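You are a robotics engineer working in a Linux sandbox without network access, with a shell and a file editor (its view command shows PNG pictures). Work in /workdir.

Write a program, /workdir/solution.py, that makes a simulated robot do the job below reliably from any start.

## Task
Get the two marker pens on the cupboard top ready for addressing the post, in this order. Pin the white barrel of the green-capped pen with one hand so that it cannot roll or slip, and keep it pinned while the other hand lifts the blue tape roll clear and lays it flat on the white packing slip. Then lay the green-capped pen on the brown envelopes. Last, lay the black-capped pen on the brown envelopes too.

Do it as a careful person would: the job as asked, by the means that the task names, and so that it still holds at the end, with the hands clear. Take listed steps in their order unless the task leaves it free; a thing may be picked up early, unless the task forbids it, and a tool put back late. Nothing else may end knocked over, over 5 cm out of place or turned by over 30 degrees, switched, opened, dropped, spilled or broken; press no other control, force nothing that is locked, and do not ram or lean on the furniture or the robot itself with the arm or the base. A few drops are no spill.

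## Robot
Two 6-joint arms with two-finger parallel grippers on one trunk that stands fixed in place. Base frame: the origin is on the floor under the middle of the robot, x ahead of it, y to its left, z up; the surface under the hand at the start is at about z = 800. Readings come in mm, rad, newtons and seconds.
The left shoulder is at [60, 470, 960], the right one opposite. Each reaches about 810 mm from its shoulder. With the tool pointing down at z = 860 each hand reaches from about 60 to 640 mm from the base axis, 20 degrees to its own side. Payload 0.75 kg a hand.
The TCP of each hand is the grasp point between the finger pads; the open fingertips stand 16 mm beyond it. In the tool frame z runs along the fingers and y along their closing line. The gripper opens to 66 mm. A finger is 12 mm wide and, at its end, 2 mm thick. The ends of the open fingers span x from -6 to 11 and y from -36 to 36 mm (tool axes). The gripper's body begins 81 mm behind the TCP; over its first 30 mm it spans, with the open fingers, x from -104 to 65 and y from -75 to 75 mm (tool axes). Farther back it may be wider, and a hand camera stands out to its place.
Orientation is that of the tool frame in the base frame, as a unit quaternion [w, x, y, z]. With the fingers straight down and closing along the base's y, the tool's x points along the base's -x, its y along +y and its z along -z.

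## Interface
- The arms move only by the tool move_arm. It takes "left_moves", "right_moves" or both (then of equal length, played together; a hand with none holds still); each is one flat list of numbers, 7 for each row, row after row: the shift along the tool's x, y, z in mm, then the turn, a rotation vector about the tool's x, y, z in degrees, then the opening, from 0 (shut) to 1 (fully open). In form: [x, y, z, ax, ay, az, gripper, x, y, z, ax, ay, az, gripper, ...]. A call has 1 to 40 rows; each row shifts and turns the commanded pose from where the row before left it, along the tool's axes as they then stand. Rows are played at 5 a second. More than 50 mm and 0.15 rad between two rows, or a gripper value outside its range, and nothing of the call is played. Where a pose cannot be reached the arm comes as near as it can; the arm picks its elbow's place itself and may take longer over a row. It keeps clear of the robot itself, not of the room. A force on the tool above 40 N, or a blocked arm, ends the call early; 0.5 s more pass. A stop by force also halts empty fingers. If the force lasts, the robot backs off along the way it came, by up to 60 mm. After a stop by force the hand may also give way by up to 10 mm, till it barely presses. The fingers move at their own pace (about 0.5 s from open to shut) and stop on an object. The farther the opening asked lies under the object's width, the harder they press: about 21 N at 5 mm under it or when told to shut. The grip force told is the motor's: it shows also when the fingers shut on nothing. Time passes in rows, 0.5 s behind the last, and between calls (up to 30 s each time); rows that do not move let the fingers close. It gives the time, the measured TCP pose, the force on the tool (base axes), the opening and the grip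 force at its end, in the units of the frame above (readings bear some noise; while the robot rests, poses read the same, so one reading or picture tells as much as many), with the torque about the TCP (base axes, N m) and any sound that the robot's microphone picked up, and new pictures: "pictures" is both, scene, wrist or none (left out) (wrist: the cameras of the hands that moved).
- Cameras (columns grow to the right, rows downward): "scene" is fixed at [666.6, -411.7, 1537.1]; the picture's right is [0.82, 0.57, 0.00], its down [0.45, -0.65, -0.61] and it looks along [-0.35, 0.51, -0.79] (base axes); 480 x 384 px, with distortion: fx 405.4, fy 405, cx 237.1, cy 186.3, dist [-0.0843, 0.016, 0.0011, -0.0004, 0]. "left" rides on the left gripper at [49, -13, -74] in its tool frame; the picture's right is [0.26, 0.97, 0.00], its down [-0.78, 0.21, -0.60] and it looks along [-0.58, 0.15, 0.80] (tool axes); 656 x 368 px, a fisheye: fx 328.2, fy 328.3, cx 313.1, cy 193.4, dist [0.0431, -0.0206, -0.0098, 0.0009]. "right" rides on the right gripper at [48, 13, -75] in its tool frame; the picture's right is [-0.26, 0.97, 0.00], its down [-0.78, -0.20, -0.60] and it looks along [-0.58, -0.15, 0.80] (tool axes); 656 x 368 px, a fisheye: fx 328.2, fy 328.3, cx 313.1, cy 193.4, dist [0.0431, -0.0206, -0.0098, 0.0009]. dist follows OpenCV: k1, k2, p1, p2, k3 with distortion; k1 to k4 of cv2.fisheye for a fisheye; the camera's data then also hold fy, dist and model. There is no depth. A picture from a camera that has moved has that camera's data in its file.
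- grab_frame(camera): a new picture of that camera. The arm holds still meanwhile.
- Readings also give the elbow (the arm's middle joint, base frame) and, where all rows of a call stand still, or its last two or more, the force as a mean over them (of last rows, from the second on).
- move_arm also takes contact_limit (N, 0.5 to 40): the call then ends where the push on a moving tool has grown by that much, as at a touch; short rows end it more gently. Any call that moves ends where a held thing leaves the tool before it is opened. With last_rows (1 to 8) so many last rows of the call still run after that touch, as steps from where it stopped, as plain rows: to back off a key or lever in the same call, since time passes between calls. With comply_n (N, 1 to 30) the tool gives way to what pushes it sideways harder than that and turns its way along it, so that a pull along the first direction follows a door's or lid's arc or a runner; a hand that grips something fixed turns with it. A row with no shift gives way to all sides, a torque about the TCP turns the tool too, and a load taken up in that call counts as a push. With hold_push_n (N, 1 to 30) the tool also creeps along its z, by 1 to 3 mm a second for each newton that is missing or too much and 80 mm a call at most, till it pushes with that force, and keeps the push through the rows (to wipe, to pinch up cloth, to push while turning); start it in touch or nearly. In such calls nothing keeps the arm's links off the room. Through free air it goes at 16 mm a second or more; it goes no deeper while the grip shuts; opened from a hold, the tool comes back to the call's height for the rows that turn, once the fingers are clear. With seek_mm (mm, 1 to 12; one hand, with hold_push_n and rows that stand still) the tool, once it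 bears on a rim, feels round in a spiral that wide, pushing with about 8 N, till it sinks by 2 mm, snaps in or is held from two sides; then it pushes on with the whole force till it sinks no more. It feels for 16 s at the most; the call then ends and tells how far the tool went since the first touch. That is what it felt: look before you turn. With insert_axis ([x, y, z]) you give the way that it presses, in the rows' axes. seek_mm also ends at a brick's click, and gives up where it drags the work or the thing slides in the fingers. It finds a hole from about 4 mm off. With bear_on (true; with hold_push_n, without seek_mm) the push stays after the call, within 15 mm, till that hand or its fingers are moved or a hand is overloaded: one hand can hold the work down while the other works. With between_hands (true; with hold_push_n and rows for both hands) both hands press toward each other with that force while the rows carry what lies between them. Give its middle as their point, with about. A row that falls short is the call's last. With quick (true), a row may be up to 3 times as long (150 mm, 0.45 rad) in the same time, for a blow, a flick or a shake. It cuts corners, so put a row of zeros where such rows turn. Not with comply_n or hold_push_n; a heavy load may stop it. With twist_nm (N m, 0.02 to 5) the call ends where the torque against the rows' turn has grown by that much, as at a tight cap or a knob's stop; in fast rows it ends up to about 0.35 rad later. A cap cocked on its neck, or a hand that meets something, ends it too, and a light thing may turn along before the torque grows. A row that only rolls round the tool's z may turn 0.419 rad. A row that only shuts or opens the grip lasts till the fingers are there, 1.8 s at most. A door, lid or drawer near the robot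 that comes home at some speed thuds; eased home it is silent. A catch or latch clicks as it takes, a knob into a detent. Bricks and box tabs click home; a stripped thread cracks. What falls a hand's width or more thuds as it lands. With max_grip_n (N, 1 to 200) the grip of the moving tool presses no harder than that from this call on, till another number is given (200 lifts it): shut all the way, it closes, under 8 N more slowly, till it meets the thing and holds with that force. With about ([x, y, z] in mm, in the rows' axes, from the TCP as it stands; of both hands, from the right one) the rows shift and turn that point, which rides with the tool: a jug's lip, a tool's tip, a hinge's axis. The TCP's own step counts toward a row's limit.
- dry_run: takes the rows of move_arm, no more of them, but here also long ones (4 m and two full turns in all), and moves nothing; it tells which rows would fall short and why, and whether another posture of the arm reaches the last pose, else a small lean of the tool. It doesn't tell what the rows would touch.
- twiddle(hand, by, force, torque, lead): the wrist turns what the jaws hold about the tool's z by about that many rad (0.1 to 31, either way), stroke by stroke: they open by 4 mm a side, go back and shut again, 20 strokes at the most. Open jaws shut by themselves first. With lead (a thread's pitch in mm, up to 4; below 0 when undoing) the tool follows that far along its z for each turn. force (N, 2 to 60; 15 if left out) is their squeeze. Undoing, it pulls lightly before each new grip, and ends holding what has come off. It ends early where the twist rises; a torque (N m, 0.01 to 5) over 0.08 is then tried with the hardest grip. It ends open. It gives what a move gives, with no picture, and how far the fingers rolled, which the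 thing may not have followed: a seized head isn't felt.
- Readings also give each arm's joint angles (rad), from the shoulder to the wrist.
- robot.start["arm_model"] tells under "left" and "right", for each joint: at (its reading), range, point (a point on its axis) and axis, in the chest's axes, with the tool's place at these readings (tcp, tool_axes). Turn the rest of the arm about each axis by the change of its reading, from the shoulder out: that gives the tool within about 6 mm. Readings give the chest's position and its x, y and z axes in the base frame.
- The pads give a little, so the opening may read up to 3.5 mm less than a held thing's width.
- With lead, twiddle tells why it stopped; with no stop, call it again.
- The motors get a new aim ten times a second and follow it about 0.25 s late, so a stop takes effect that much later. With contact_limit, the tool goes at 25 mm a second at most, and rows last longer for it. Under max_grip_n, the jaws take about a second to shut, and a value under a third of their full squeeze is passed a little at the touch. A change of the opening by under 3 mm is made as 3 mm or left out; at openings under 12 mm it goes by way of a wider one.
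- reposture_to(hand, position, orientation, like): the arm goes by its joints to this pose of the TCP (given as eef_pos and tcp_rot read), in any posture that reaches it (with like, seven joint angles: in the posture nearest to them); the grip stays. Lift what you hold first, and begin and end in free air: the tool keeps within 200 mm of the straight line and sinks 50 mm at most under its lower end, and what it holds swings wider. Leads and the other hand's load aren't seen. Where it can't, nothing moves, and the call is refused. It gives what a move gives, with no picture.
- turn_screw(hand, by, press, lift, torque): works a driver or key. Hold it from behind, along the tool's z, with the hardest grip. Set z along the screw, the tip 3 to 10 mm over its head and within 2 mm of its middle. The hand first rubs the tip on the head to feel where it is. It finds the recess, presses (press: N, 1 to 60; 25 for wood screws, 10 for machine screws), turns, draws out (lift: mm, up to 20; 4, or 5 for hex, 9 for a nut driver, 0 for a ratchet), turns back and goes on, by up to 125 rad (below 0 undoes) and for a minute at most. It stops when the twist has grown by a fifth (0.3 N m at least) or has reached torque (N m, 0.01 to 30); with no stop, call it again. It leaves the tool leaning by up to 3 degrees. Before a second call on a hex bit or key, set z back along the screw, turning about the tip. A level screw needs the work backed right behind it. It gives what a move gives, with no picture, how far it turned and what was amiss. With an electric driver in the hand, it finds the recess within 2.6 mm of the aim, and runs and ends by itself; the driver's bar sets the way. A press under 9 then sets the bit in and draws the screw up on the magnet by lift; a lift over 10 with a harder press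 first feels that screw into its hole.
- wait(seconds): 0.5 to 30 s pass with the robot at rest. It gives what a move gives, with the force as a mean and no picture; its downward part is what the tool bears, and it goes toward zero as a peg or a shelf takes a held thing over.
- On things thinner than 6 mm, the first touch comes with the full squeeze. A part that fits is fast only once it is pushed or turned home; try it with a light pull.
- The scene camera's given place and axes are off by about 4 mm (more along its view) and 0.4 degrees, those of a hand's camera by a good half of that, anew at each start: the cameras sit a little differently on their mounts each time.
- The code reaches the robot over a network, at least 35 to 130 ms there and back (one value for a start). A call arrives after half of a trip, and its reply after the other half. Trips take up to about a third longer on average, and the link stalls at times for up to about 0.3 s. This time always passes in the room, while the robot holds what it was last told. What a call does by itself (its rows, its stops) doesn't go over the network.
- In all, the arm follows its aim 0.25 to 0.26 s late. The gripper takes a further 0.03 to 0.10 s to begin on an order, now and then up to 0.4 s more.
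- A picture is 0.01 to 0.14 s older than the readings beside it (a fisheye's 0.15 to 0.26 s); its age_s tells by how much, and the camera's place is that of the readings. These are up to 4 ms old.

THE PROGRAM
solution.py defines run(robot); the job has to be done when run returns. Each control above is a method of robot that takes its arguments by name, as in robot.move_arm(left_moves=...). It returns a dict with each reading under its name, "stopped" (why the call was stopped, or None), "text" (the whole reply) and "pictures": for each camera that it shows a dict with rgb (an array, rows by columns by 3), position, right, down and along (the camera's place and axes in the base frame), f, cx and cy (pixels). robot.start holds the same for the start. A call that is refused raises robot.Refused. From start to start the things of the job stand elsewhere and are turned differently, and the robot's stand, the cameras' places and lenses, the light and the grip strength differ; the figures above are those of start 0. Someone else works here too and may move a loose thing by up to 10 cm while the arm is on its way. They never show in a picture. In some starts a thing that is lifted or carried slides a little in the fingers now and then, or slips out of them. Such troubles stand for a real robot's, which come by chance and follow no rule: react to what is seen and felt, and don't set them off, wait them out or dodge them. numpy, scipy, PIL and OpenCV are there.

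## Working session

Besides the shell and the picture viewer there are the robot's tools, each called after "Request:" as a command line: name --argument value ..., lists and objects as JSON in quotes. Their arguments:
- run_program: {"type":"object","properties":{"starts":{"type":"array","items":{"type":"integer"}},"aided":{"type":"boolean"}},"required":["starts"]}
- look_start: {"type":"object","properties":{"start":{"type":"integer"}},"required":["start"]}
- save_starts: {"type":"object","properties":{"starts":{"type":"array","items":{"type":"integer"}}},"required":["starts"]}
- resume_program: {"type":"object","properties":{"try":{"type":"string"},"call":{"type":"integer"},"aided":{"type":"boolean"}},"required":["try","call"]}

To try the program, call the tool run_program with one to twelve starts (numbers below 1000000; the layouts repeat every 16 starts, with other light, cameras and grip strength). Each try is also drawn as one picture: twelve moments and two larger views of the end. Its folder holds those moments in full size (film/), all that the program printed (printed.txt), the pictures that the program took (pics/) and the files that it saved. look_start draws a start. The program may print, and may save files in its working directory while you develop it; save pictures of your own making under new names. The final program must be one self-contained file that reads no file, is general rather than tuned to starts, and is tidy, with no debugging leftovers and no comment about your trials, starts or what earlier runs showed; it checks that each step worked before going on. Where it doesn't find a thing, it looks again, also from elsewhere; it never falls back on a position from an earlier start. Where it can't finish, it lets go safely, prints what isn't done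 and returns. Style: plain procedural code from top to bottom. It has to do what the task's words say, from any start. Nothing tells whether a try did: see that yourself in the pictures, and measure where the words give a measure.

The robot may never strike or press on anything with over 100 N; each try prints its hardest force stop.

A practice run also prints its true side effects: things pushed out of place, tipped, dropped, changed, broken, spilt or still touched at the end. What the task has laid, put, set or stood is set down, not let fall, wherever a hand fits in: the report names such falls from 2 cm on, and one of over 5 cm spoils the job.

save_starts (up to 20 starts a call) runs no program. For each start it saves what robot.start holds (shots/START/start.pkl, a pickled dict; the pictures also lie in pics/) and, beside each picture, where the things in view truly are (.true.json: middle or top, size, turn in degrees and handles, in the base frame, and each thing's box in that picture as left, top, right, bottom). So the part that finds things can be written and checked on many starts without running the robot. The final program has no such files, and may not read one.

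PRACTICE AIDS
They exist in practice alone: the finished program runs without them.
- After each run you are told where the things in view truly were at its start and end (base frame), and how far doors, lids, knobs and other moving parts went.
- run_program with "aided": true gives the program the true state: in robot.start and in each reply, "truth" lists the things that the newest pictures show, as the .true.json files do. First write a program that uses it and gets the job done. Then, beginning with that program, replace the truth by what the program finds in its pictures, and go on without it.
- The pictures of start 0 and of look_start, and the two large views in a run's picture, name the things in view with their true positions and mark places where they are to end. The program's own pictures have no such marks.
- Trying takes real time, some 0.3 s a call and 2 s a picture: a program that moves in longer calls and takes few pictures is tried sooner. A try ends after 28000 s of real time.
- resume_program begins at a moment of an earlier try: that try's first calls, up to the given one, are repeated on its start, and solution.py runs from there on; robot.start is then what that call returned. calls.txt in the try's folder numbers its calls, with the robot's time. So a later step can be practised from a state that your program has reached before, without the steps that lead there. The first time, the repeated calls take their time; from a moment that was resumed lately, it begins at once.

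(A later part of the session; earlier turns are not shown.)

```bash
cd /workdir/dev; sed -n 1,330p sol.py
```

```text
"""Pins the green-capped pen, lays the tape roll on the packing slip, then lays both pens on the envelopes.

Lengths are in mm and angles in rad, in the base frame. A tool pose is a point p and a matrix R of its axes.
The scene camera tells roughly where a thing is. A hand's camera guides the last stretch, since it shares the
errors of the hand's readings, and heights are found by touch.
"""
import itertools
from types import SimpleNamespace

import cv2
import numpy as np
from scipy.optimize import minimize
from scipy.spatial.transform import Rotation

UP = np.array([0., 0., 1.])

# The cupboard top and the things. A pen's own x runs from its plug to its cap.
TOP = 800.
WORKSPACE = np.array([[300., -460.], [800., 600.]])
PENS = ('green', 'black')
LABEL = {'green': 'green-capped pen', 'black': 'black-capped pen', 'tape': 'tape roll',
         'slip': 'packing slip', 'envelopes': 'bundle of envelopes'}
PEN_HALF, PEN_RADIUS, CAP_FROM, PLUG_TO = 67.5, 9., 19., -60.
TAPE_OUTER, TAPE_BLUE, TAPE_INNER = 56., 41., 38.
PROPPED = 10.  # how much higher the tape's middle is while it leans on the pen
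HEIGHT = {'green': 18., 'black': 18., 'tape': 25., 'slip': 0., 'envelopes': 14.}
OUTLINE = {'green': (58.5, 0., 9.), 'black': (58.5, 0., 9.), 'tape': (0., 0., TAPE_OUTER),
           'slip': (52.5, 74., 0.), 'envelopes': (112., 57., 0.)}  # half length, half width, rounding

# Seeing.
CELL = 2.  # of the top views
LIFTS = (-8., 4., 16.)  # heights at which a thing is sought in a hand's pictures, as the hand's own is uncertain
SURE = {'green': 0.66, 'black': 0.64, 'tape': 0.5, 'slip': 0.42, 'envelopes': 0.5}  # least score of a find

# The robot.
SHOULDER = {'left': np.array([60., 470., 960.]), 'right': np.array([60., -470., 960.])}
OTHER = {'left': 'right', 'right': 'left'}
UPPER_ARM, FOREARM, WRIST_TO_TCP = 306., 300., 200.
EASY_REACH, FULL_REACH = 587., 596.  # from shoulder to wrist
TIPS = np.array([2.5, 0., 16.])  # between the fingertips, in the tool frame
SIGHT = {'left': np.array([-0.45, 0.13, 0.88]), 'right': np.array([-0.45, -0.13, 0.88])}  # from camera to tips
OPEN, AROUND, NARROW = 66., 46., 32.
HAND = np.array([[[-4, 23, 0], [9, 27, 16]], [[-4, -27, 0], [9, -23, 16]],  # the fingertips, as boxes in the tool frame
                 [[-12, -40, -81], [16, 40, -15]], [[-30, -75, -111], [30, 75, -81]],  # the fingers and their rail
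                 [[-35, -35, -230], [35, 35, -81]], [[30, -30, -115], [68, 30, -68]],  # the wrist and the camera
                 [[-115, -32, -150], [-35, 32, -85]]], float)  # the housing opposite the camera
HAND_POINTS = np.array([point for low, high in HAND for point in itertools.product(*np.linspace(low, high, 3).T)])

# Handling.
BITE = 6.5  # how far the fingertips reach below the middle of what they grip
GAP = 4.5  # between the fingertips and what a gripped pen lies on
NEAR, CARRY, TRAVEL = 30., 46., 160.
ATTEMPTS = 8


class Unfinished(Exception):
    """A step cannot be done; the message says why."""


# ---------------------------------------------------------------- geometry

def turn(axis, angle=1.):
    return cv2.Rodrigues(np.asarray(axis, float) * angle)[0]


def level(angle):
    return np.array([np.cos(angle), np.sin(angle), 0.])


def bearing(vector):
    return np.arctan2(vector[1], vector[0])


def wrap(angle):
    return (angle + np.pi) % (2 * np.pi) - np.pi


def apart(a, b):
    return np.hypot(a[0] - b[0], a[1] - b[1])


def place(centre, yaw=0., **more):
    return SimpleNamespace(**{'centre': np.array(centre, float), 'yaw': yaw, 'lean': np.eye(3), 'afar': False, 'roll': 0., **more})


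def outside(name, thing, points):
    """How far points lie outside a thing's outline, seen from above (negative inside)."""
    length, width, rounding = OUTLINE[name]
    beyond = abs((points - thing.centre) @ turn(UP, thing.yaw))[..., :2] - (length, width)
    return np.linalg.norm(np.maximum(beyond, 0), axis=-1) + np.minimum(beyond.max(-1), 0) - rounding


def pen_axis(pen):
    return pen.centre + np.outer(np.linspace(-PEN_HALF, PEN_HALF, 9), level(pen.yaw))


def change(name, before, after):
    """How far a thing has shifted and turned between two sightings, as a length."""
    period = 2 * np.pi if name in PENS else np.pi
    turned = abs((after.yaw - before.yaw + period / 2) % period - period / 2)
    return apart(before.centre, after.centre) + (0 if name in ('tape', 'slip') else PEN_HALF * turned)


# ---------------------------------------------------------------- pictures

def project(picture, points):
    """The pixels at which points appear."""
    axes = np.array([picture['right'], picture['down'], picture['along']])
    x, y, z = np.moveaxis((points - picture['position']) @ axes.T, -1, 0)
    k = picture['dist']
    off_axis = np.hypot(x, y) + 1e-9
    angle = np.arctan2(off_axis, z)
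    if picture['model'] == 'fisheye':
        angle = np.minimum(angle, 1.3)
        radius = angle * np.polyval([k[3], k[2], k[1], k[0], 1], angle ** 2)
    else:
        slope = np.tan(np.minimum(angle, 0.9))
        radius = slope * np.polyval([k[4], k[1], k[0], 1], slope ** 2)
    return np.stack([picture['cx'] + picture['f'] * radius * x / off_axis,
                     picture['cy'] + picture['fy'] * radius * y / off_axis], -1).astype(np.float32)


def soft(value, width):
    return np.clip(value / width, -1, 1).astype(np.float32)


def disc(radius):
    return cv2.getStructuringElement(cv2.MORPH_ELLIPSE, (2 * radius + 1, 2 * radius + 1))


def patches(mask, least_area, margin):
    """The large connected patches of a mask, widened by a margin."""
    _, labels, stats, _ = cv2.connectedComponentsWithStats(mask.astype(np.uint8))
    large = mask & (stats[labels, cv2.CC_STAT_AREA] > least_area)
    return cv2.dilate(large.astype(np.uint8), disc(margin)) > 0


def colours(picture, name):
    """Maps from -1 to 1 of the colours in a picture, and 'clear': 0 where something may hide the named thing."""
    rgb = cv2.GaussianBlur(picture['rgb'].astype(np.float32), (0, 0), 0.6) + 4
    light = rgb.mean(2)
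    grey = rgb.min(2) > 0.7 * rgb.max(2)
    rgb /= np.median(rgb[grey & (light > np.percentile(light[grey], 70))], axis=0)
    light = rgb.mean(2)
    r, g, b = np.moveaxis(np.log(rgb), -1, 0)
    tint = np.ptp([r, g, b], axis=0)
    maps = {'green': soft(np.minimum(g - r, g - b) - 0.11, 0.07),
            'blue': soft(np.minimum(b - r - 0.28, b - g - 0.12), 0.1),
            'brown': soft(np.minimum.reduce([r - b - 0.27, 0.85 - r + b, 2 * (r - g) - 0.1]), 0.1),
            'black': np.minimum(soft(0.46 - light, 0.14), soft(0.22 - tint, 0.06)),
            'white': np.minimum(soft(light - 0.46, 0.14), soft(0.15 - tint, 0.06)),
            'tone': np.log(light)}
    scale = min(2.3, picture['f'] / abs(picture['position'][2] - TOP))
    dark = cv2.morphologyEx((maps['black'] > 0.3).astype(np.uint8), cv2.MORPH_OPEN, disc(1)) > 0
    hidden = patches(dark, 2200 * scale ** 2, 2)
    if name != 'tape':
        hidden |= patches(maps['blue'] > 0, 600 * scale ** 2, int(4 * scale) + 1)
    maps['clear'] = (~hidden).astype(np.float32)
    return maps


def pattern(name, u, v):
    """What a thing looks like from above: (colour, weight, region) in its own coordinates u and v."""
    def box(u0, u1, v0, v1):
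        return (u0 <= u) & (u <= u1) & (v0 <= v) & (v <= v1)

    def band(inner, outer):
        beyond = np.maximum(abs(u) - OUTLINE[name][0], abs(v) - OUTLINE[name][1])
        return (inner <= beyond) & (beyond <= outer)

    if name == 'tape':
        r = np.hypot(u, v)
        return [('blue', 0.6, (r > TAPE_BLUE + 2) & (r < TAPE_OUTER - 2)),
                ('blue', -0.25, (r > 25) & (r < TAPE_INNER)), ('blue', -0.15, (r > 66) & (r < 85))]
    if name == 'envelopes':
        return [('brown', 0.25, band(-60, -10)), ('brown', 0.4, band(-10, 0)), ('brown', -0.35, band(0, 12))]
    if name == 'slip':
        heading = box(-43, 43, 58, 66) | box(-43, 43, 41, 47)
        return [('tone', 0.35, band(-6, 0)), ('tone', -0.4, band(0, 7)), ('tone', -0.25, heading)]
    return [(name, 0.4, box(CAP_FROM + 1, PEN_HALF - 1, -7, 7)), (name, 0.2, box(-PEN_HALF, PLUG_TO, -6, 6)),
            ('white', 0.15, box(PLUG_TO + 4, CAP_FROM - 6, -6, 6)),
            (name, -0.25, box(-85, 85, -22, 22) & ~box(-74, 74, -13, 13))]


def top_view(picture, maps, name, points):
    """The colour maps laid on a level grid of points; 0 wherever they tell nothing about the named thing."""
    pixels = project(picture, points)
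    view = {key: cv2.remap(value, pixels, None, cv2.INTER_LINEAR) for key, value in maps.items()}
    clear = view['clear']
    if name == 'green':
        green = cv2.morphologyEx((view['green'] > 0).astype(np.uint8), cv2.MORPH_CLOSE, disc(3)) > 0
        clear = clear * ~patches(green, 2600 / CELL ** 2, 2)
    if name == 'slip':
        clear = clear * (view['white'] > 0)
        around = cv2.GaussianBlur(view['tone'] * clear, (0, 0), 4) / (cv2.GaussianBlur(clear, (0, 0), 4) + 1e-3)
        view['tone'] = soft(view['tone'] - around, 0.025)
    return {key: value * clear for key, value in view.items()}


def search(picture, name, near=None, radius=170., lifts=(0.,), yaws=None):
    """The best match of a thing's pattern in a picture, with its score (1 at most).

    It is sought within a radius of a point or else anywhere, raised off the top by each of the lifts.
    """
    maps = colours(picture, name)
    half = 126. if name == 'envelopes' else 96.
    low, high = WORKSPACE if near is None else (near[:2] - radius, near[:2] + radius)
    x, y = np.meshgrid(*[np.arange(a - half, b + half, CELL) for a, b in zip(low, high)], indexing='ij')
    allowed = (x > WORKSPACE[0, 0]) & (x < WORKSPACE[1, 0]) & (y > WORKSPACE[0, 1]) & (y < WORKSPACE[1, 1])
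    if near is not None:
        allowed &= np.hypot(x - near[0], y - near[1]) < radius
    face = TOP + (PEN_RADIUS if name in PENS else HEIGHT[name])
    views = [top_view(picture, maps, name, np.dstack([x, y, np.full_like(x, face + lift)])) for lift in lifts]
    dx, dy = np.meshgrid(*[np.arange(-half, half + 1, CELL)] * 2, indexing='ij')
    if yaws is None:
        yaws = np.radians(np.arange(0, {'tape': 1, 'envelopes': 180}.get(name, 360), 4))
    best = place(UP, score=-1.)
    for yaw in yaws:
        kernels = {}
        c, s = np.cos(yaw), np.sin(yaw)
        for colour, weight, region in pattern(name, c * dx + s * dy, c * dy - s * dx):
            kernels[colour] = kernels.get(colour, 0) + np.float32(weight * region / region.sum())
        for lift, view in zip(lifts, views):
            score = sum(cv2.filter2D(view[colour], -1, kernel) for colour, kernel in kernels.items())
            score[~allowed] = -1
            at = np.unravel_index(score.argmax(), score.shape)
            if score[at] > best.score:
                best = place([x[at], y[at], TOP + lift + HEIGHT[name] / 2], yaw, score=float(score[at]))
    return best


def solids(name):
    """The convex parts of a pen or the tape as points in its own frame, each with the weight of its colour."""
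    around = np.linspace(0, 2 * np.pi, 36, endpoint=False)

    def rod(radius, *ends):
        return np.array([[radius * np.cos(a), radius * np.sin(a), end] for end in ends for a in around])

    if name == 'tape':
        half = HEIGHT[name] / 2
        return [(1, rod(TAPE_OUTER, -half, half)), (0, rod(TAPE_BLUE, half))]
    return [(1, rod(PEN_RADIUS - 0.5, CAP_FROM, PEN_HALF)[:, ::-1]),
            (0, rod(PEN_RADIUS - 1, PLUG_TO, CAP_FROM)[:, ::-1]),
            (2, rod(PEN_RADIUS - 1, -PEN_HALF, PLUG_TO)[:, ::-1])]


def fit(picture, name, guess):
    """Shifts and turns a pen or the tape till it covers its colour in a close picture.

    The result's 'agreement' runs up to 1 when all that shows of it has the right colour.
    """
    maps = colours(picture, name)
    colour = maps['blue' if name == 'tape' else name] * maps['clear']
    sight = guess.centre - picture['position']
    distance = np.linalg.norm(sight)
    area = (4000 if name == 'tape' else 1100) * (picture['f'] / distance) ** 2
    parts = solids(name)

    def moved(q):
        centre = guess.centre + 4 * np.array([q[0], q[1], 0]) + 8 * q[2] * sight / distance
        if name == 'tape':
            return place(centre, lean=turn([q[3], q[4], 0], 0.08))
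        return place(centre, guess.yaw + 0.05 * q[3])

    def drawn(thing):
        axes = thing.lean @ turn(UP, thing.yaw)
        placed = [(weight, thing.centre + points @ axes.T) for weight, points in parts]
        canvas = np.zeros(colour.shape, np.float32)
        for weight, points in sorted(placed, key=lambda part: -np.linalg.norm(part[1].mean(0) - picture['position'])):
            outline = np.round(16 * cv2.convexHull(project(picture, points))).astype(np.int32)
            cv2.fillConvexPoly(canvas, outline, weight, shift=4)
        return canvas

    def misfit(q):
        return 0.003 * q @ q - np.vdot(drawn(moved(q)), colour) / area

    q = np.zeros(5)
    for size in (1.5, 0.5):
        options = {'initial_simplex': q + size * np.eye(6, 5), 'xatol': 0.05, 'fatol': 1e-3, 'maxfev': 300}
        q = minimize(misfit, q, method='Nelder-Mead', options=options).x
    thing = moved(q)
    canvas = drawn(thing)
    thing.agreement = np.vdot(canvas, colour) / (np.vdot(canvas, maps['clear']) + 0.05 * area)
    return thing


# ---------------------------------------------------------------- the arms

def tool_axes(heading, pitch=0., roll=0.):
    """Fingers down with the camera's side toward the heading; a positive pitch leans the wrist away from it."""
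    return turn(UP, heading) @ turn([1, 0, 0], roll) @ turn([0, 1, 0], -pitch) * [1, -1, -1]


def posture(hand, p, R):
    """The arm at a tool pose: its stretch and azimuth, and the wrist's swivel, bend and twist."""
    arm = p - WRIST_TO_TCP * R[:, 2] - SHOULDER[hand]
    stretch, azimuth = np.linalg.norm(arm), bearing(arm)
    droop = np.arccos(min(1., (stretch ** 2 + FOREARM ** 2 - UPPER_ARM ** 2) / (2 * stretch * FOREARM)))
    rise = np.arcsin(arm[2] / stretch) - droop
    forearm = level(azimuth) * np.cos(rise) + UP * np.sin(rise)
    hinge = np.cross(forearm, R[:, 2])
    return SimpleNamespace(stretch=stretch, azimuth=azimuth, bend=np.arccos(np.clip(forearm @ R[:, 2], -1, 1)),
                           swivel=np.arctan2(hinge[2] / np.cos(rise), hinge @ level(azimuth + np.pi / 2)),
                           twist=np.arctan2(hinge @ R[:, 0], hinge @ R[:, 1]))


def tool_angles(hand, p, R):
    """Heading, pitch and roll, the heading counted so that turning between two of them stays in the wrist's range."""
    heading, roll, pitch = Rotation.from_matrix(R * [1, -1, -1]).as_euler('ZXY')
    arm = posture(hand, p, R)
    about = arm.azimuth - arm.twist + np.pi
    return np.array([about + wrap(heading - about), -pitch, roll])


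def within_reach(hand, p, R):
    """The point p, drawn in toward the shoulder as far as the arm needs."""
    arm = p - WRIST_TO_TCP * R[:, 2] - SHOULDER[hand]
    excess = np.hypot(arm[0], arm[1]) - np.sqrt(FULL_REACH ** 2 - arm[2] ** 2)
    return p - max(0., excess) * level(bearing(arm))


def pose(bot, hand):
    w, x, y, z = bot.last[hand + '_tcp_rot']
    return np.array(bot.last[hand + '_eef_pos'], float), Rotation.from_quat([x, y, z, w]).as_matrix()


def holding(bot, hand):
    return bot.opening[hand] == 0 and 9 < bot.last[hand + '_width'] < 24
```

```bash
cd /workdir/dev; sed -n 330,660p sol.py
```

```text
def play(bot, hand, rows, **options):
    """Plays rows of six numbers with the hand's present opening; False if they were stopped."""
    for first in range(0, len(rows), 40):
        moves = [float(value) for row in rows[first:first + 40] for value in (*row, bot.opening[hand] / OPEN)]
        bot.last = bot.robot.move_arm(**{hand + '_moves': moves}, **options)
        if bot.last['stopped']:
            return False
    return True


def grip(bot, hand, opening):
    bot.opening[hand] = opening
    play(bot, hand, np.zeros((4, 6)))


def glide(bot, hand, p, R, step=25.):
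    """One move from where the tool is read to a pose; the soft joints leave it somewhat short."""
    p0, R0 = here, axes = pose(bot, hand)
    angles0, angles1 = tool_angles(hand, p0, R0), tool_angles(hand, p, R)
    count = 1 + int(max(np.linalg.norm(p - p0) / step, abs(angles1 - angles0).sum() / 0.11))
    rows = []
    for share in np.arange(1, count + 1) / count:
        next_axes = tool_axes(*(angles0 + share * (angles1 - angles0)))
        shift = within_reach(hand, p0 + share * (p - p0), next_axes) - here
        shift *= min(1., 48 / (np.linalg.norm(shift) + 1e-9))
        rows.append([*axes.T @ shift, *Rotation.from_matrix(axes.T @ next_axes).as_rotvec(degrees=True)])
        here, axes = here + shift, next_axes
    return play(bot, hand, rows)


def go(bot, hand, p, R, tolerance=5., step=25.):
    """Glides to a pose till the readings are there."""
    p = within_reach(hand, p, R)
    for _ in range(4):
        glide(bot, hand, p, R, step)
        if np.linalg.norm(pose(bot, hand)[0] - p) < tolerance:
            break
    if np.linalg.norm(pose(bot, hand)[0] - p) > tolerance + 30:
        raise Unfinished(f'the {hand} arm is blocked')


def creep(bot, hand, p, R):
    """Goes straight up or down to a pose in short steps, keeping to the line; False if something is in the way."""
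    sense = np.sign(p[2] - pose(bot, hand)[0][2])
    for _ in range(30):
        here = pose(bot, hand)[0]
        way = sense * (p[2] - here[2])
        if way < (1 if sense < 0 else 4):
            return True
        shift = (p - here) * [1, 1, 0] + sense * min(10., 0.6 * way + 1) * UP
        if sense < 0 and way < 10:
            # Drawing in reverses the shoulder, whose friction then lets the tool sag.
            outward = level(posture(hand, here, R).azimuth)
            shift -= min(0., shift @ outward + 0.7) * outward
        if not glide(bot, hand, here + shift, R, 6.) or (sense < 0 and bot.last[hand + '_contact_force'][2] > 18):
            return False
    return False


def press_down(bot, hand, force, **options):
    """Lets the tool sink till it bears on something with a light force, and tells its height there."""
    for _ in range(4):
        before, R = pose(bot, hand)
        play(bot, hand, np.zeros((20, 6)), hold_push_n=force, insert_axis=(R.T @ -UP).tolist(), **options)
        if before[2] - pose(bot, hand)[0][2] < 1:
            break
    return pose(bot, hand)[0][2]


def on_free_side(bot, hand, point, distance):
    """The point, shifted if need be to the hand's own side of the pinning hand, by that distance at least."""
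    if bot.pinning != OTHER[hand]:
        return point
    side = np.array([0., np.sign(SHOULDER[hand][1]), 0.])
    return point + side * max(0., distance - side @ (point - pose(bot, bot.pinning)[0]))


def travel(bot, hand, p, R):
    """Takes the empty hand to a pose. On a long way it draws back and turns upright, high over the near edge."""
    bot.opening[hand] = OPEN
    here, axes = pose(bot, hand)
    if here[2] < TOP + 80:
        go(bot, hand, here + (TOP + 95 - here[2]) * UP, axes, 15., 15.)
    angles = tool_angles(hand, here, axes), tool_angles(hand, p, R)
    if apart(here, p) > 150 or abs(angles[1][0] - angles[0][0]) > 0.5:
        for point, (heading, _, _) in zip((here, p), angles):
            high = np.array([min(point[0], 420.), point[1], max(point[2], TOP + TRAVEL)])
            go(bot, hand, on_free_side(bot, hand, high, 160.), tool_axes(heading), 35., 35.)
    go(bot, hand, p, R, 8.)


def park(bot, hand):
    spot = np.array([230., 200. * np.sign(SHOULDER[hand][1]), 1020.])
    if np.linalg.norm(pose(bot, hand)[0] - spot) > 30:
        travel(bot, hand, spot, tool_axes(np.pi))


# ---------------------------------------------------------------- finding things

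def snap(bot, camera):
    return bot.robot.grab_frame(camera=camera)['pictures'][camera]


def on_envelopes(bot, point):
    return 'envelopes' in bot.known and outside('envelopes', bot.known['envelopes'], point) < 0


def note(bot, name, thing):
    """Keeps a sighting. Only the tape's height is taken from pictures; the rest lie on the top or the envelopes."""
    if name != 'tape':
        raised = name in PENS and on_envelopes(bot, thing.centre)
        thing.centre[2] = TOP + HEIGHT[name] / 2 + raised * HEIGHT['envelopes']
    if name == 'envelopes':
        for pen in PENS:
            if pen in bot.known and on_envelopes(bot, bot.known[pen].centre):
                bot.known[pen].centre += thing.centre - bot.known[name].centre
    bot.known[name] = thing


def sighting(bot, picture, name, near, radius=170., ease=0.):
    """The thing as a picture shows it, or None. A match close to where it is expected needs less of a score."""
    afar = picture['model'] != 'fisheye'
    lifts = LIFTS if not afar else (PROPPED if name == 'tape' and not bot.pinning else 0.,)
    found = search(picture, name, near, radius, lifts)
    if near is not None:
        ease += 0.15 * max(0., 1 - apart(found.centre, near) / 80)
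    if found.score < SURE[name] - ease:
        return None
    if afar:
        return place(found.centre + bot.offset, found.yaw, afar=True, score=found.score)
    return found if name in ('slip', 'envelopes') else fit(picture, name, found)


def spot_in(bot, picture, name, near, radius=170., ease=0.):
    """Searches a picture and keeps what it finds; False if that is nothing."""
    found = sighting(bot, picture, name, near, radius, ease)
    if found:
        note(bot, name, found)
    return bool(found)


def calibrate(bot, seen, felt):
    """Corrects the scene camera's sightings, past and future, halfway toward where a hand has had the same thing."""
    if seen.afar and apart(seen.centre, felt.centre) < 35:
        correction = (felt.centre - seen.centre) * [0.5, 0.5, 0]
        bot.offset += correction
        for thing in bot.known.values():
            thing.centre += correction * thing.afar


def find(bot, name, near=None, radius=220., ease=0.):
    """Finds a thing anew: with the scene camera, else from above with the free hands, nearest places first."""
    hands = [hand for hand in OTHER if hand != bot.pinning]
    for hand in hands:
        park(bot, hand)
    found, doubted = sighting(bot, snap(bot, 'scene'), name, near, radius, ease), bot.known.get(name)
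    if found and not (doubted and change(name, doubted, found) < 25):
        note(bot, name, found)
        return
    points = [np.array([x, y, TOP]) for x in (440., 610.) for y in np.arange(-300., 451., 125.)]
    points = sorted(points + ([] if near is None else [near]),
                    key=lambda point: apart(point, [600., 0.] if near is None else near))
    for number, point in enumerate(points):
        hand = min(hands, key=lambda side: apart(point, SHOULDER[side]))
        if apart(point, on_free_side(bot, hand, point, 110.)) > 0:
            continue
        if OTHER[hand] in hands:
            park(bot, OTHER[hand])
        R = tool_axes(bearing(SHOULDER[hand] - point), -np.clip((point[0] - 400) / 550, 0, 0.45))
        travel(bot, hand, point - R @ (200 * SIGHT[hand] + [35., 0., 0.]), R)
        for camera in (hand, 'scene'):
            wide = near is None or number > 3
            if spot_in(bot, snap(bot, camera), name, None if wide else near, radius, -0.06 * wide):
                return
    raise Unfinished(f'the {LABEL[name]} is not to be found')


def hover(hand, centre, R, distance=100.):
    """Where the tool has to be for its camera to see a point between the open fingers."""
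    p = centre - R @ (TIPS + distance * SIGHT[hand])
    return p + max(0., TOP + 85 - p[2]) * UP


def view(bot, hand, name, R):
    """Looks at a thing from close by with the tool turned as given. Gives the picture, or None if it is not there."""
    centre = bot.known[name].centre
    p = hover(hand, centre + 25 * R[:, 0], R, 120.) if name == 'envelopes' else hover(hand, centre, R)
    travel(bot, hand, p, R)
    picture = snap(bot, hand)
    if spot_in(bot, picture, name, centre):
        return picture
    find(bot, name, centre)
    return None


def confirm(bot, hand, name):
    """Corrects the place of a pen or the tape from just above it, where only part of it shows."""
    expected = bot.known[name]
    picture = snap(bot, hand)
    lift = expected.centre[2] - TOP - HEIGHT[name] / 2
    guess = search(picture, name, expected.centre, 22., lift + np.array([-10., 0., 10.]), [expected.yaw])
    found = fit(picture, name, guess)
    if found.agreement < 0.4 or change(name, expected, found) > 28:
        return False
    note(bot, name, found)
    return True


def has_moved(bot, name):
    """Looks with the scene camera whether the slip or the envelopes, which may be partly hidden, lie elsewhere now."""
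    expected = bot.known[name]
    found = sighting(bot, snap(bot, 'scene'), name, expected.centre, 130., 0.1)
    if found and change(name, expected, found) > (14 if expected.afar and found.score > 0.6 else 30):
        note(bot, name, found)
        return True
    return False


# ---------------------------------------------------------------- planning

def tool_pose(thing, hold, skew=0., roll=0.):
    """The tool's pose for gripping a thing.

    A hold says how far from its centre the thing is gripped, how the tool is turned to it and the tool's pitch.
    The skew turns the gripped point round the tape; a pen gripped askew swivels into line.
    """
    R = tool_axes(thing.yaw + skew + hold.turn, hold.pitch, roll)
    tips = R @ TIPS
    height = -BITE - tips[2] + 5.5 * abs(R[2, 0]) + 12 * abs(R[2, 1])
    shift = height * UP - (tips - R[:, 2] * (tips[2] + height) / R[2, 2]) * [1, 1, 0]
    point = hold.offset * level(thing.yaw + (0 if hold.swivels else skew))
    return thing.centre + thing.lean @ (point + shift), thing.lean @ R


def holds(name):
    """The ways to hold a pen or the tape, each with a cost."""
    if name == 'tape':
        return [(abs(pitch) / 8, SimpleNamespace(offset=(TAPE_OUTER + TAPE_INNER) / 2, turn=side,
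                                                 pitch=np.radians(pitch), swivels=False))
                for side in (np.pi / 2, -np.pi / 2) for pitch in range(-30, 31, 10)]
    return [(abs(pitch - 8) / 25 + max(0, abs(pitch) - 28) / 8 + abs(offset) / 20,
             SimpleNamespace(offset=offset, turn=side, pitch=np.radians(pitch), swivels=True))
            for side in (0., np.pi) for pitch in (-46, -39, -30, -20, -10, 0, 10, 20, 29, 36)
            for offset in (0., -15., 15., -30., 30., -45., 45., -55., 55.)]


def slants(name):
    """The skews and rolls with which a pen or the tape may be gripped, each with a cost."""
    if name == 'tape':
        return [(0., (np.radians(skew), 0.)) for skew in range(0, 360, 15)]
    return [((skew / 16) ** 2 + (roll / 7) ** 2, (np.radians(skew), np.radians(roll)))
            for skew in range(-40, 41, 10) for roll in range(-12, 13, 6)]


def hand_gap(points, p, R):
    """How near points come to a hand at the given pose."""
    local = ((points - p) @ R)[:, None]
    return np.linalg.norm(np.maximum(np.maximum(HAND[:, 0] - local, local - HAND[:, 1]), 0), axis=2).min()


def awkwardness(bot, hand, name, thing, p, R):
    """The cost of a tool pose at a thing: infinite out of reach, and rising near the arm's limits and other things."""
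    arm = posture(hand, p + 20 * UP, R)
    if arm.stretch > EASY_REACH or abs(arm.twist) > 2.75 or arm.bend < 0.4 or abs(arm.swivel) > 1.45:
        return np.inf
    points = p + HAND_POINTS @ R.T
    overhang = points[:, 0].max() - max(590., p[0] + 40)  # toward whatever stands at the back of the top
    cost = max(0., arm.stretch - 550) / 30 + 2 * max(0., abs(arm.twist) - 2.3) + max(0., overhang) / 12
    low = points[points[:, 2] < TOP + 55]
    for other, neighbour in bot.known.items():
        top = neighbour.centre[2] + HEIGHT[other] / 2 + PROPPED * (other == 'tape')
        if other != name and top > thing.centre[2] - 4:
            room = np.maximum(outside(other, neighbour, low), low[:, 2] - top).min(initial=np.inf)
            cost += max(0., 14 - room) / 3
    if bot.pinning:
        poses = np.vstack([points, points + CARRY * UP, points + hover(hand, thing.centre, R) - p])
        cost += max(0., 45 - hand_gap(poses, *pose(bot, bot.pinning))) ** 2 / 100
    return cost


def cheapest(options, extra_cost):
    """Of (cost, option) pairs, the one with the least sum of its cost and its extra cost."""
    best = (np.inf, None)
    for cost, option in sorted(options, key=lambda pair: pair[0]):
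        if cost >= best[0]:
            break
        best = min(best, (cost + extra_cost(option), option), key=lambda pair: pair[0])
    return best


def best_pick(bot, hand, name, hold):
    thing = bot.known[name]
    return cheapest(slants(name), lambda slant: awkwardness(bot, hand, name, thing, *tool_pose(thing, hold, *slant)))


def best_lay(bot, hand, name, hold, spots, start):
    """The best of the spots for laying a thing that is held so, coming from the tool pose start."""
    heading = tool_angles(hand, *start)[0]

    def lay_cost(spot):
        p, R = tool_pose(spot, hold, 0., spot.roll)
        cost = awkwardness(bot, hand, name, spot, p, R)
        return cost if cost == np.inf else cost + 0.6 * abs(tool_angles(hand, p, R)[0] - heading)

    return cheapest(spots, lay_cost)


def plan_move(bot, hand, name, spots):
    """The best way for a hand to take a thing to one of the spots, with its cost."""
    def planned(hold):
        cost, slant = best_pick(bot, hand, name, hold)
        if slant is None:
            return np.inf, None
        lay_cost, spot = best_lay(bot, hand, name, hold, spots, tool_pose(bot.known[name], hold, *slant))
        return cost + lay_cost, SimpleNamespace(hand=hand, hold=hold, slant=slant, spot=spot)

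    cost, hold = cheapest(holds(name), lambda option: planned(option)[0])
    return cost, hold and planned(hold)[1]


def spots_on_slip(bot):
    """The slip's middle, or if need be a little nearer to the free arm, with the tape turned any way."""
    centre = bot.known['slip'].centre + HEIGHT['tape'] / 2 * UP
    inward = level(bearing(SHOULDER[OTHER[bot.pinning]] - centre))
    return [(shift / 3, place(centre + shift * inward, np.radians(yaw)))
            for shift in (0., 8., 16.) for yaw in range(0, 360, 15)]


def spots_on_envelopes(bot, name):
    """Places for a pen that are well inside the envelopes' edges and leave room for the other pen."""
```

```bash
cd /workdir/dev; sed -n 660,945p sol.py; cat tr.sh; cat harness.py; cat build.py
```

```text
    """Places for a pen that are well inside the envelopes' edges and leave room for the other pen."""
    envelopes = bot.known['envelopes']
    other = next(pen for pen in PENS if pen != name)
    taken = other in bot.known and on_envelopes(bot, bot.known[other].centre)
    spots = []
    for u, v, skew, flip in itertools.product((0, -15, 15, -28, 28), (-36, -30, -24, -18, -10, 10, 18, 24, 30, 36),
                                              range(-16, 17, 8), (0, 180)):
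        centre = envelopes.centre + turn(UP, envelopes.yaw) @ [u, v, HEIGHT['envelopes'] / 2 + PEN_RADIUS]
        spot = place(centre, envelopes.yaw + np.radians(skew + flip))
        margin = -outside('envelopes', envelopes, pen_axis(spot)).max()
        room = outside(other, bot.known[other], pen_axis(spot)).min() if taken else abs(v) + 17
        if margin > 12 and room > 22:
            cost = max(0, 37 - margin) ** 2 / 90 + max(0, 35 - room) / 3 + abs(u) / 25
            spots += [(cost + 40 * roll ** 2, place(centre, spot.yaw, roll=roll)) for roll in (0., -0.2, 0.2)]
    return spots


def spots_between(bot, name, hand):
    """Free places near where the green-capped pen first lay, from which the given hand can take a pen easily."""
    plain = [(cost, hold) for cost, hold in holds(name) if hold.offset == 0 and abs(hold.pitch) < 0.55]
    spots = []
    for dx, dy, yaw in itertools.product((0, 35, 70, 105), range(-140, 141, 35), range(0, 360, 20)):
        spot = place(bot.first_place + [dx, dy, 0], np.radians(yaw))
        if all(outside(other, thing, pen_axis(spot)).min() > 30 for other, thing in bot.known.items() if other != name):
            cost, _ = cheapest(plain, lambda hold: awkwardness(bot, hand, name, spot, *tool_pose(spot, hold)))
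            spots.append((cost, spot))
    return spots


def plan_relay(bot, hand, name, direct_cost):
    """A move that brings a pen nearer to the hand that is to lay it on the envelopes, if that is worth it."""
    spots = spots_between(bot, name, hand)
    cost, relay = min((plan_move(bot, side, name, spots) for side in OTHER), key=lambda pair: pair[0])
    if relay is None:
        return None
    then = SimpleNamespace(known={**bot.known, name: relay.spot}, pinning=None)
    cost += plan_move(then, hand, name, spots_on_envelopes(bot, name))[0]
    return relay if cost + 1.5 < direct_cost else None


# ---------------------------------------------------------------- handling

def let_go(bot, hand):
    """Eases the push, opens the fingers a little and draws them up and away."""
    p, R = pose(bot, hand)
    glide(bot, hand, p + 6 * UP, R)
    grip(bot, hand, NARROW)
    creep(bot, hand, p + NEAR * UP, R)


def opening_for(bot, name, plan, p):
    """How wide the fingers come down on a thing: wider if askew, narrower where they might land on its neighbour."""
    if name == 'tape':
        return AROUND
    rests_on = on_envelopes(bot, p) and outside('envelopes', bot.known['envelopes'], p) < -25
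    crowded = any(outside(other, bot.known[other], p) < 33 for other in (*PENS, 'envelopes')
                  if other != name and not (other == 'envelopes' and rests_on))
    return (NARROW if crowded else AROUND) + 25 * abs(np.sin(plan.slant[0]))


def take(bot, name, plan):
    """Comes down on a thing and shuts the fingers on it; False if that failed or the thing lies otherwise."""
    hand, expected = plan.hand, bot.known[name]
    if view(bot, hand, name, tool_pose(expected, plan.hold, *plan.slant)[1]) is None:
        return False
    p, R = tool_pose(bot.known[name], plan.hold, *plan.slant)
    if change(name, expected, bot.known[name]) > 30 or posture(hand, p, R).stretch > FULL_REACH:
        return False
    go(bot, hand, p + (NEAR + 20) * UP, R, 12., 15.)
    creep(bot, hand, p + NEAR * UP, R)
    if not confirm(bot, hand, name):
        return False
    p, R = tool_pose(bot.known[name], plan.hold, *plan.slant)
    bot.opening[hand] = opening_for(bot, name, plan, p)
    creep(bot, hand, p + (NEAR - 12) * UP, R)
    if name in PENS:
        floor = press_down(bot, hand, 2)
        if floor > p[2] + 13:
            return False
        p[2] = floor + GAP
        creep(bot, hand, p + 16 * UP, R)
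    creep(bot, hand, p, R)
    if pose(bot, hand)[0][2] < p[2] + 5:
        grip(bot, hand, 0)
    if holding(bot, hand):
        return True
    let_go(bot, hand)
    return False


def carry(bot, hand, p, R):
    """Carries a thing level to a pose, turning it in mid-way; False if it has slipped out."""
    start, axes = pose(bot, hand)
    for share, turned in ((0.2, axes), (0.7, R), (1., R), (1., R)):
        aim = start + share * (p - start)
        aim[2] = max(p[2], pose(bot, hand)[0][2])
        glide(bot, hand, aim, turned, 15.)
        if not holding(bot, hand):
            return False
    if apart(pose(bot, hand)[0], p) > 40:
        raise Unfinished(f'the {hand} arm is blocked')
    return True


def bring(bot, name, plan, spots, watched=None):
    """Lifts a gripped thing, carries it to the best of the spots() and sets it down by touch; False if it slipped out.

    The spots are chosen anew if the watched thing has moved. With none in reach, it goes back to where it lay.
    """
    hand, taken_from = plan.hand, bot.known[name]
    p, R = pose(bot, hand)
    height = p[2] + CARRY - (taken_from.centre[2] - TOP - HEIGHT[name] / 2) * (name in PENS)
    creep(bot, hand, np.array([p[0], p[1], height]), R)
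    for looks_left in (2, 1, 0):
        _, spot = best_lay(bot, hand, name, plan.hold, spots(), pose(bot, hand))
        p, R = tool_pose(spot, plan.hold, 0., spot.roll) if spot else tool_pose(taken_from, plan.hold, *plan.slant)
        held = holding(bot, hand) and carry(bot, hand, np.array([p[0], p[1], height]), R)
        if not (held and watched and looks_left and has_moved(bot, watched)):
            break
    if held:
        creep(bot, hand, p + 14 * UP, R)
    if not holding(bot, hand):
        print(f'The {LABEL[name]} slipped out of the fingers.')
        del bot.known[name]
        find(bot, name, pose(bot, hand)[0] * [1, 1, 0] + TOP * UP)
        return False
    press_down(bot, hand, 2)
    let_go(bot, hand)
    spot = spot or taken_from
    note(bot, name, place(spot.centre, 0. if name == 'tape' else spot.yaw))
    return True


# ---------------------------------------------------------------- the job

def nearer_hand(bot, name):
    return min(OTHER, key=lambda hand: apart(bot.known[name].centre, SHOULDER[hand]))


def survey(bot):
    for name in ('tape', 'envelopes', 'slip', 'black'):
        find(bot, name)
    find(bot, 'green', bot.known['tape'].centre, 110., ease=0.2)


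def pin_green_pen(bot):
    """Grips the bare part of the barrel and presses it on the top, the wrist leaning away from the tape."""
    hand = OTHER[nearer_hand(bot, 'slip')]
    options = [(abs(pitch - 20) / 20 + abs(offset + 36) / 8,
                SimpleNamespace(offset=offset, turn=0., pitch=np.radians(pitch), swivels=True))
               for pitch in range(5, 36, 5) for offset in (-44., -36., -28., -20.)]
    for _ in range(ATTEMPTS):
        pen = bot.known['green']
        _, hold = cheapest(options, lambda option: awkwardness(bot, hand, 'green', pen, *tool_pose(pen, option)))
        if hold is None:
            find(bot, 'green', pen.centre)
            continue
        park(bot, OTHER[hand])
        if take(bot, 'green', SimpleNamespace(hand=hand, hold=hold, slant=(0., 0.))):
            press_down(bot, hand, 5, bear_on=True)
            if holding(bot, hand):
                bot.pinning, bot.first_place = hand, bot.known['green'].centre.copy()
                return
            let_go(bot, hand)
    raise Unfinished('the barrel could not be gripped')


def tape_miss(bot, hand):
    """How far the tape just laid is from the slip's middle; infinite unless it lies flat."""
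    laid = bot.known['tape']
    view(bot, hand, 'tape', pose(bot, hand)[1])
    tape = bot.known['tape']
    park(bot, hand)
    has_moved(bot, 'slip')
    seen = bot.known['slip'].afar and sighting(bot, snap(bot, 'scene'), 'tape', tape.centre)
    miss = apart((seen or tape).centre, bot.known['slip'].centre)
    if seen and apart(tape.centre, laid.centre) < 20:
        calibrate(bot, seen, laid)
    return miss if tape.lean[2, 2] > np.cos(0.17) else np.inf


def lay_tape(bot):
    hand, first_seen, tolerance = OTHER[bot.pinning], bot.known['tape'], 20.
    for _ in range(ATTEMPTS):
        _, plan = plan_move(bot, hand, 'tape', spots_on_slip(bot))
        if plan is None:
            raise Unfinished('the tape roll or the packing slip is out of reach')
        if not take(bot, 'tape', plan):
            continue
        if not holding(bot, bot.pinning):
            raise Unfinished('the green-capped pen has come loose')
        if not bot.offset.any():
            calibrate(bot, first_seen, bot.known['tape'])
        if bring(bot, 'tape', plan, lambda: spots_on_slip(bot), 'slip'):
            if tape_miss(bot, hand) < tolerance:
                return
            tolerance = 32.  # still well on the slip, and better than handling it yet again
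    raise Unfinished('it could not be set down flat in the middle of the slip')


def unpin(bot):
    let_go(bot, bot.pinning)
    bot.pinning = None


def rests_on_envelopes(bot, name):
    """Whether a pen lies well inside the envelopes' edges and not across the other pen."""
    pen, other = bot.known[name], next(pen for pen in PENS if pen != name)
    beyond = outside('envelopes', bot.known['envelopes'], pen_axis(pen))
    return beyond.max() < 8 and beyond[4] < -15 and outside(other, bot.known[other], pen_axis(pen)).min() > 2


def check_envelopes(bot, hand, just_laid):
    """Looks where the envelopes lie now, and the pens that should be on them."""
    laid = place(bot.known[just_laid].centre, bot.known[just_laid].yaw)
    pens = [name for name in PENS if name == just_laid or on_envelopes(bot, bot.known[name].centre)]
    picture = view(bot, hand, 'envelopes', pose(bot, hand)[1])
    missing = [name for name in pens if not (picture and spot_in(bot, picture, name, bot.known[name].centre, 120.))]
    for name in missing:
        find(bot, name, bot.known[name].centre)
    # All in one picture is off by the same amount, and the line on which the pen was laid tells most of it.
    across = level(laid.yaw + np.pi / 2)
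    error = (laid.centre - bot.known[just_laid].centre) @ across
    if not missing and abs(error) < 20:
        for name in (*pens, 'envelopes'):
            bot.known[name].centre += 0.7 * error * across


def lay_pen(bot, name):
    """Lays a pen on the envelopes, by way of a place on the top if no hand can well do it in one go."""
    watched = 'envelopes'
    for _ in range(ATTEMPTS):
        hand = nearer_hand(bot, 'envelopes')
        cost, plan = plan_move(bot, hand, name, spots_on_envelopes(bot, name))
        relay = plan_relay(bot, hand, name, cost) if cost > 6 else None
        if relay:
            park(bot, OTHER[relay.hand])
            if take(bot, name, relay):
                bring(bot, name, relay, lambda: [(0., relay.spot)])
            continue
        if plan is None:
            raise Unfinished('it is out of reach')
        park(bot, OTHER[hand])
        if take(bot, name, plan) and bring(bot, name, plan, lambda: spots_on_envelopes(bot, name), watched):
            check_envelopes(bot, hand, name)
            if rests_on_envelopes(bot, name):
                return
            watched = None
    raise Unfinished('it could not be set down on the envelopes')


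def withdraw(bot):
    """Sets down whatever a hand still holds and takes both hands away."""
    for hand in sorted(OTHER, key=lambda side: side == bot.pinning):
        try:
            if holding(bot, hand):
                press_down(bot, hand, 2)
                let_go(bot, hand)
            park(bot, hand)
        except (Unfinished, bot.robot.Refused) as trouble:
            print(f'The {hand} hand could not be taken away: {trouble}')


def run(robot):
    bot = SimpleNamespace(robot=robot, last=robot.start, opening={'left': OPEN, 'right': OPEN},
                          known={}, offset=np.zeros(3), pinning=None, first_place=None)
    to_do = ['pin the green-capped pen', 'lay the tape roll on the packing slip',
             'lay the green-capped pen on the envelopes', 'lay the black-capped pen on the envelopes']
    try:
        survey(bot)
        pin_green_pen(bot)
        print('Done:', to_do.pop(0))
        lay_tape(bot)
        unpin(bot)
        print('Done:', to_do.pop(0))
        for name in PENS:
            lay_pen(bot, name)
            print('Done:', to_do.pop(0))
        if not rests_on_envelopes(bot, 'green'):
            to_do.append('put the green-capped pen back on the envelopes')
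            lay_pen(bot, 'green')
    except (Unfinished, robot.Refused) as trouble:
        print(f'Not done: {"; ".join(to_do)}. Reason: {trouble}.')
    withdraw(bot)
#!/bin/bash
# tr.sh RUN [from] [to] : compact trace
cat /workdir/runs/$1/trace.txt | grep -v "^ *snap\|plan_move ns" | sed 's/(-8.0,4.0,16.0)//; s/pic //; s/ R -> / > /; s/((.*)) ->/->/; s/> None/>/; s/, /,/g' | cut -c1-170 | sed -n "${2:-1},${3:-999}p"


# ======== debug harness (dev only)
import time as _t
_depth=[0]; _calls=[0]; _B=[None]
def _f(x):
    if isinstance(x,SimpleNamespace):
        if hasattr(x,'robot'): _B[0]=x; return ''
        if hasattr(x,'centre'):
            return f"<{x.centre.round().astype(int).tolist()} y{np.degrees(x.yaw):.0f}"+(f" s{x.score:.2f}" if hasattr(x,'score') else '')+(f" a{x.agreement:.2f}" if hasattr(x,'agreement') else '')+(f" l{np.degrees(np.arccos(min(1,x.lean[2,2]))):.0f}" if x.lean[2,2]<.9999 else '')+'>'
        if hasattr(x,'hold'): return f"[{x.hand} off{x.hold.offset:.0f} turn{np.degrees(x.hold.turn):.0f} pitch{np.degrees(x.hold.pitch):.0f} slant{np.degrees(x.slant).round().astype(int).tolist()} {_f(getattr(x,'spot',''))}]"
        return 'ns'
    if isinstance(x,dict): return 'pic'
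    if isinstance(x,np.ndarray): return 'R' if x.ndim==2 else str(x.round().astype(int).tolist())
    if isinstance(x,(float,np.floating)): return f'{x:.1f}'
    if isinstance(x,(tuple,list)): return '('+','.join(_f(v) for v in x[:3])+')'
    if callable(x): return ''
    return str(x)
def _state(h):
    b=_B[0]; l=b.last
    return f"@{np.round(l[h+'_eef_pos'],1).tolist()} {np.degrees(tool_angles(h,*pose(b,h))).round().astype(int).tolist()} F{np.round(l[h+'_contact_force']).astype(int).tolist()} w{l[h+'_width']:.1f} t{l['clock']:.0f}"
_LOG=open('trace.txt','w')
def _wrap(n,pre):
    f=globals()[n]
    def g(*a,**k):
        s=' '.join(filter(None,[_f(v) for v in a]+[f'{q}={_f(v)}' for q,v in k.items()]))
        if pre: print(' '*_depth[0]+f'{n} {s} {{',file=_LOG,flush=True)
        _depth[0]+=1; t0=_t.time()
        try: r=f(*a,**k)
        finally: _depth[0]-=1
        h=next((v for v in a if isinstance(v,str) and v in OTHER),None)
        print(' '*_depth[0]+(f'}} {n}' if pre else f'{n} {s}')+f' -> {_f(r)} '+(_state(h) if h and n in _MOVES else '')+(f' #{_calls[0]}' if n in _MOVES or n=='snap' else '')+(f' ({_t.time()-t0:.0f}s)' if n=='plan_move' else ''),file=_LOG,flush=True)
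        return r
    globals()[n]=g
_MOVES=('grip','creep','press_down','travel','carry','go')
for _n in ('survey','pin_green_pen','lay_tape','unpin','lay_pen','take','bring','find','has_moved','tape_miss','check_envelopes','withdraw'): _wrap(_n,True)
for _n in _MOVES[:-1]+('snap','search','fit','confirm','calibrate','plan_move','rests_on_envelopes'): _wrap(_n,False)
_run=run
class _R:
    def __init__(s,r): s.r=r; s.start=r.start; s.Refused=r.Refused
    def grab_frame(s,**k): _calls[0]+=1; return s.r.grab_frame(**k)
    def move_arm(s,**k):
        _calls[0]+=1; r=s.r.move_arm(**k)
        if r['stopped']: print(' '*_depth[0]+f'STOP #{_calls[0]}',r['stopped'],file=_LOG,flush=True)
        if 'thud' in r['text'] or 'sound' in r['text']: print(' '*_depth[0]+f'SOUND #{_calls[0]}',[l for l in r['text'].split('\n') if 'thud' in l or 'sound' in l],file=_LOG,flush=True)
        return r
def run(robot): _run(_R(robot))
import sys
s=open('/workdir/dev/sol.py').read()
if len(sys.argv)>1: s+=open('/workdir/dev/harness.py').read()
open('/workdir/solution.py','w').write(s)
```

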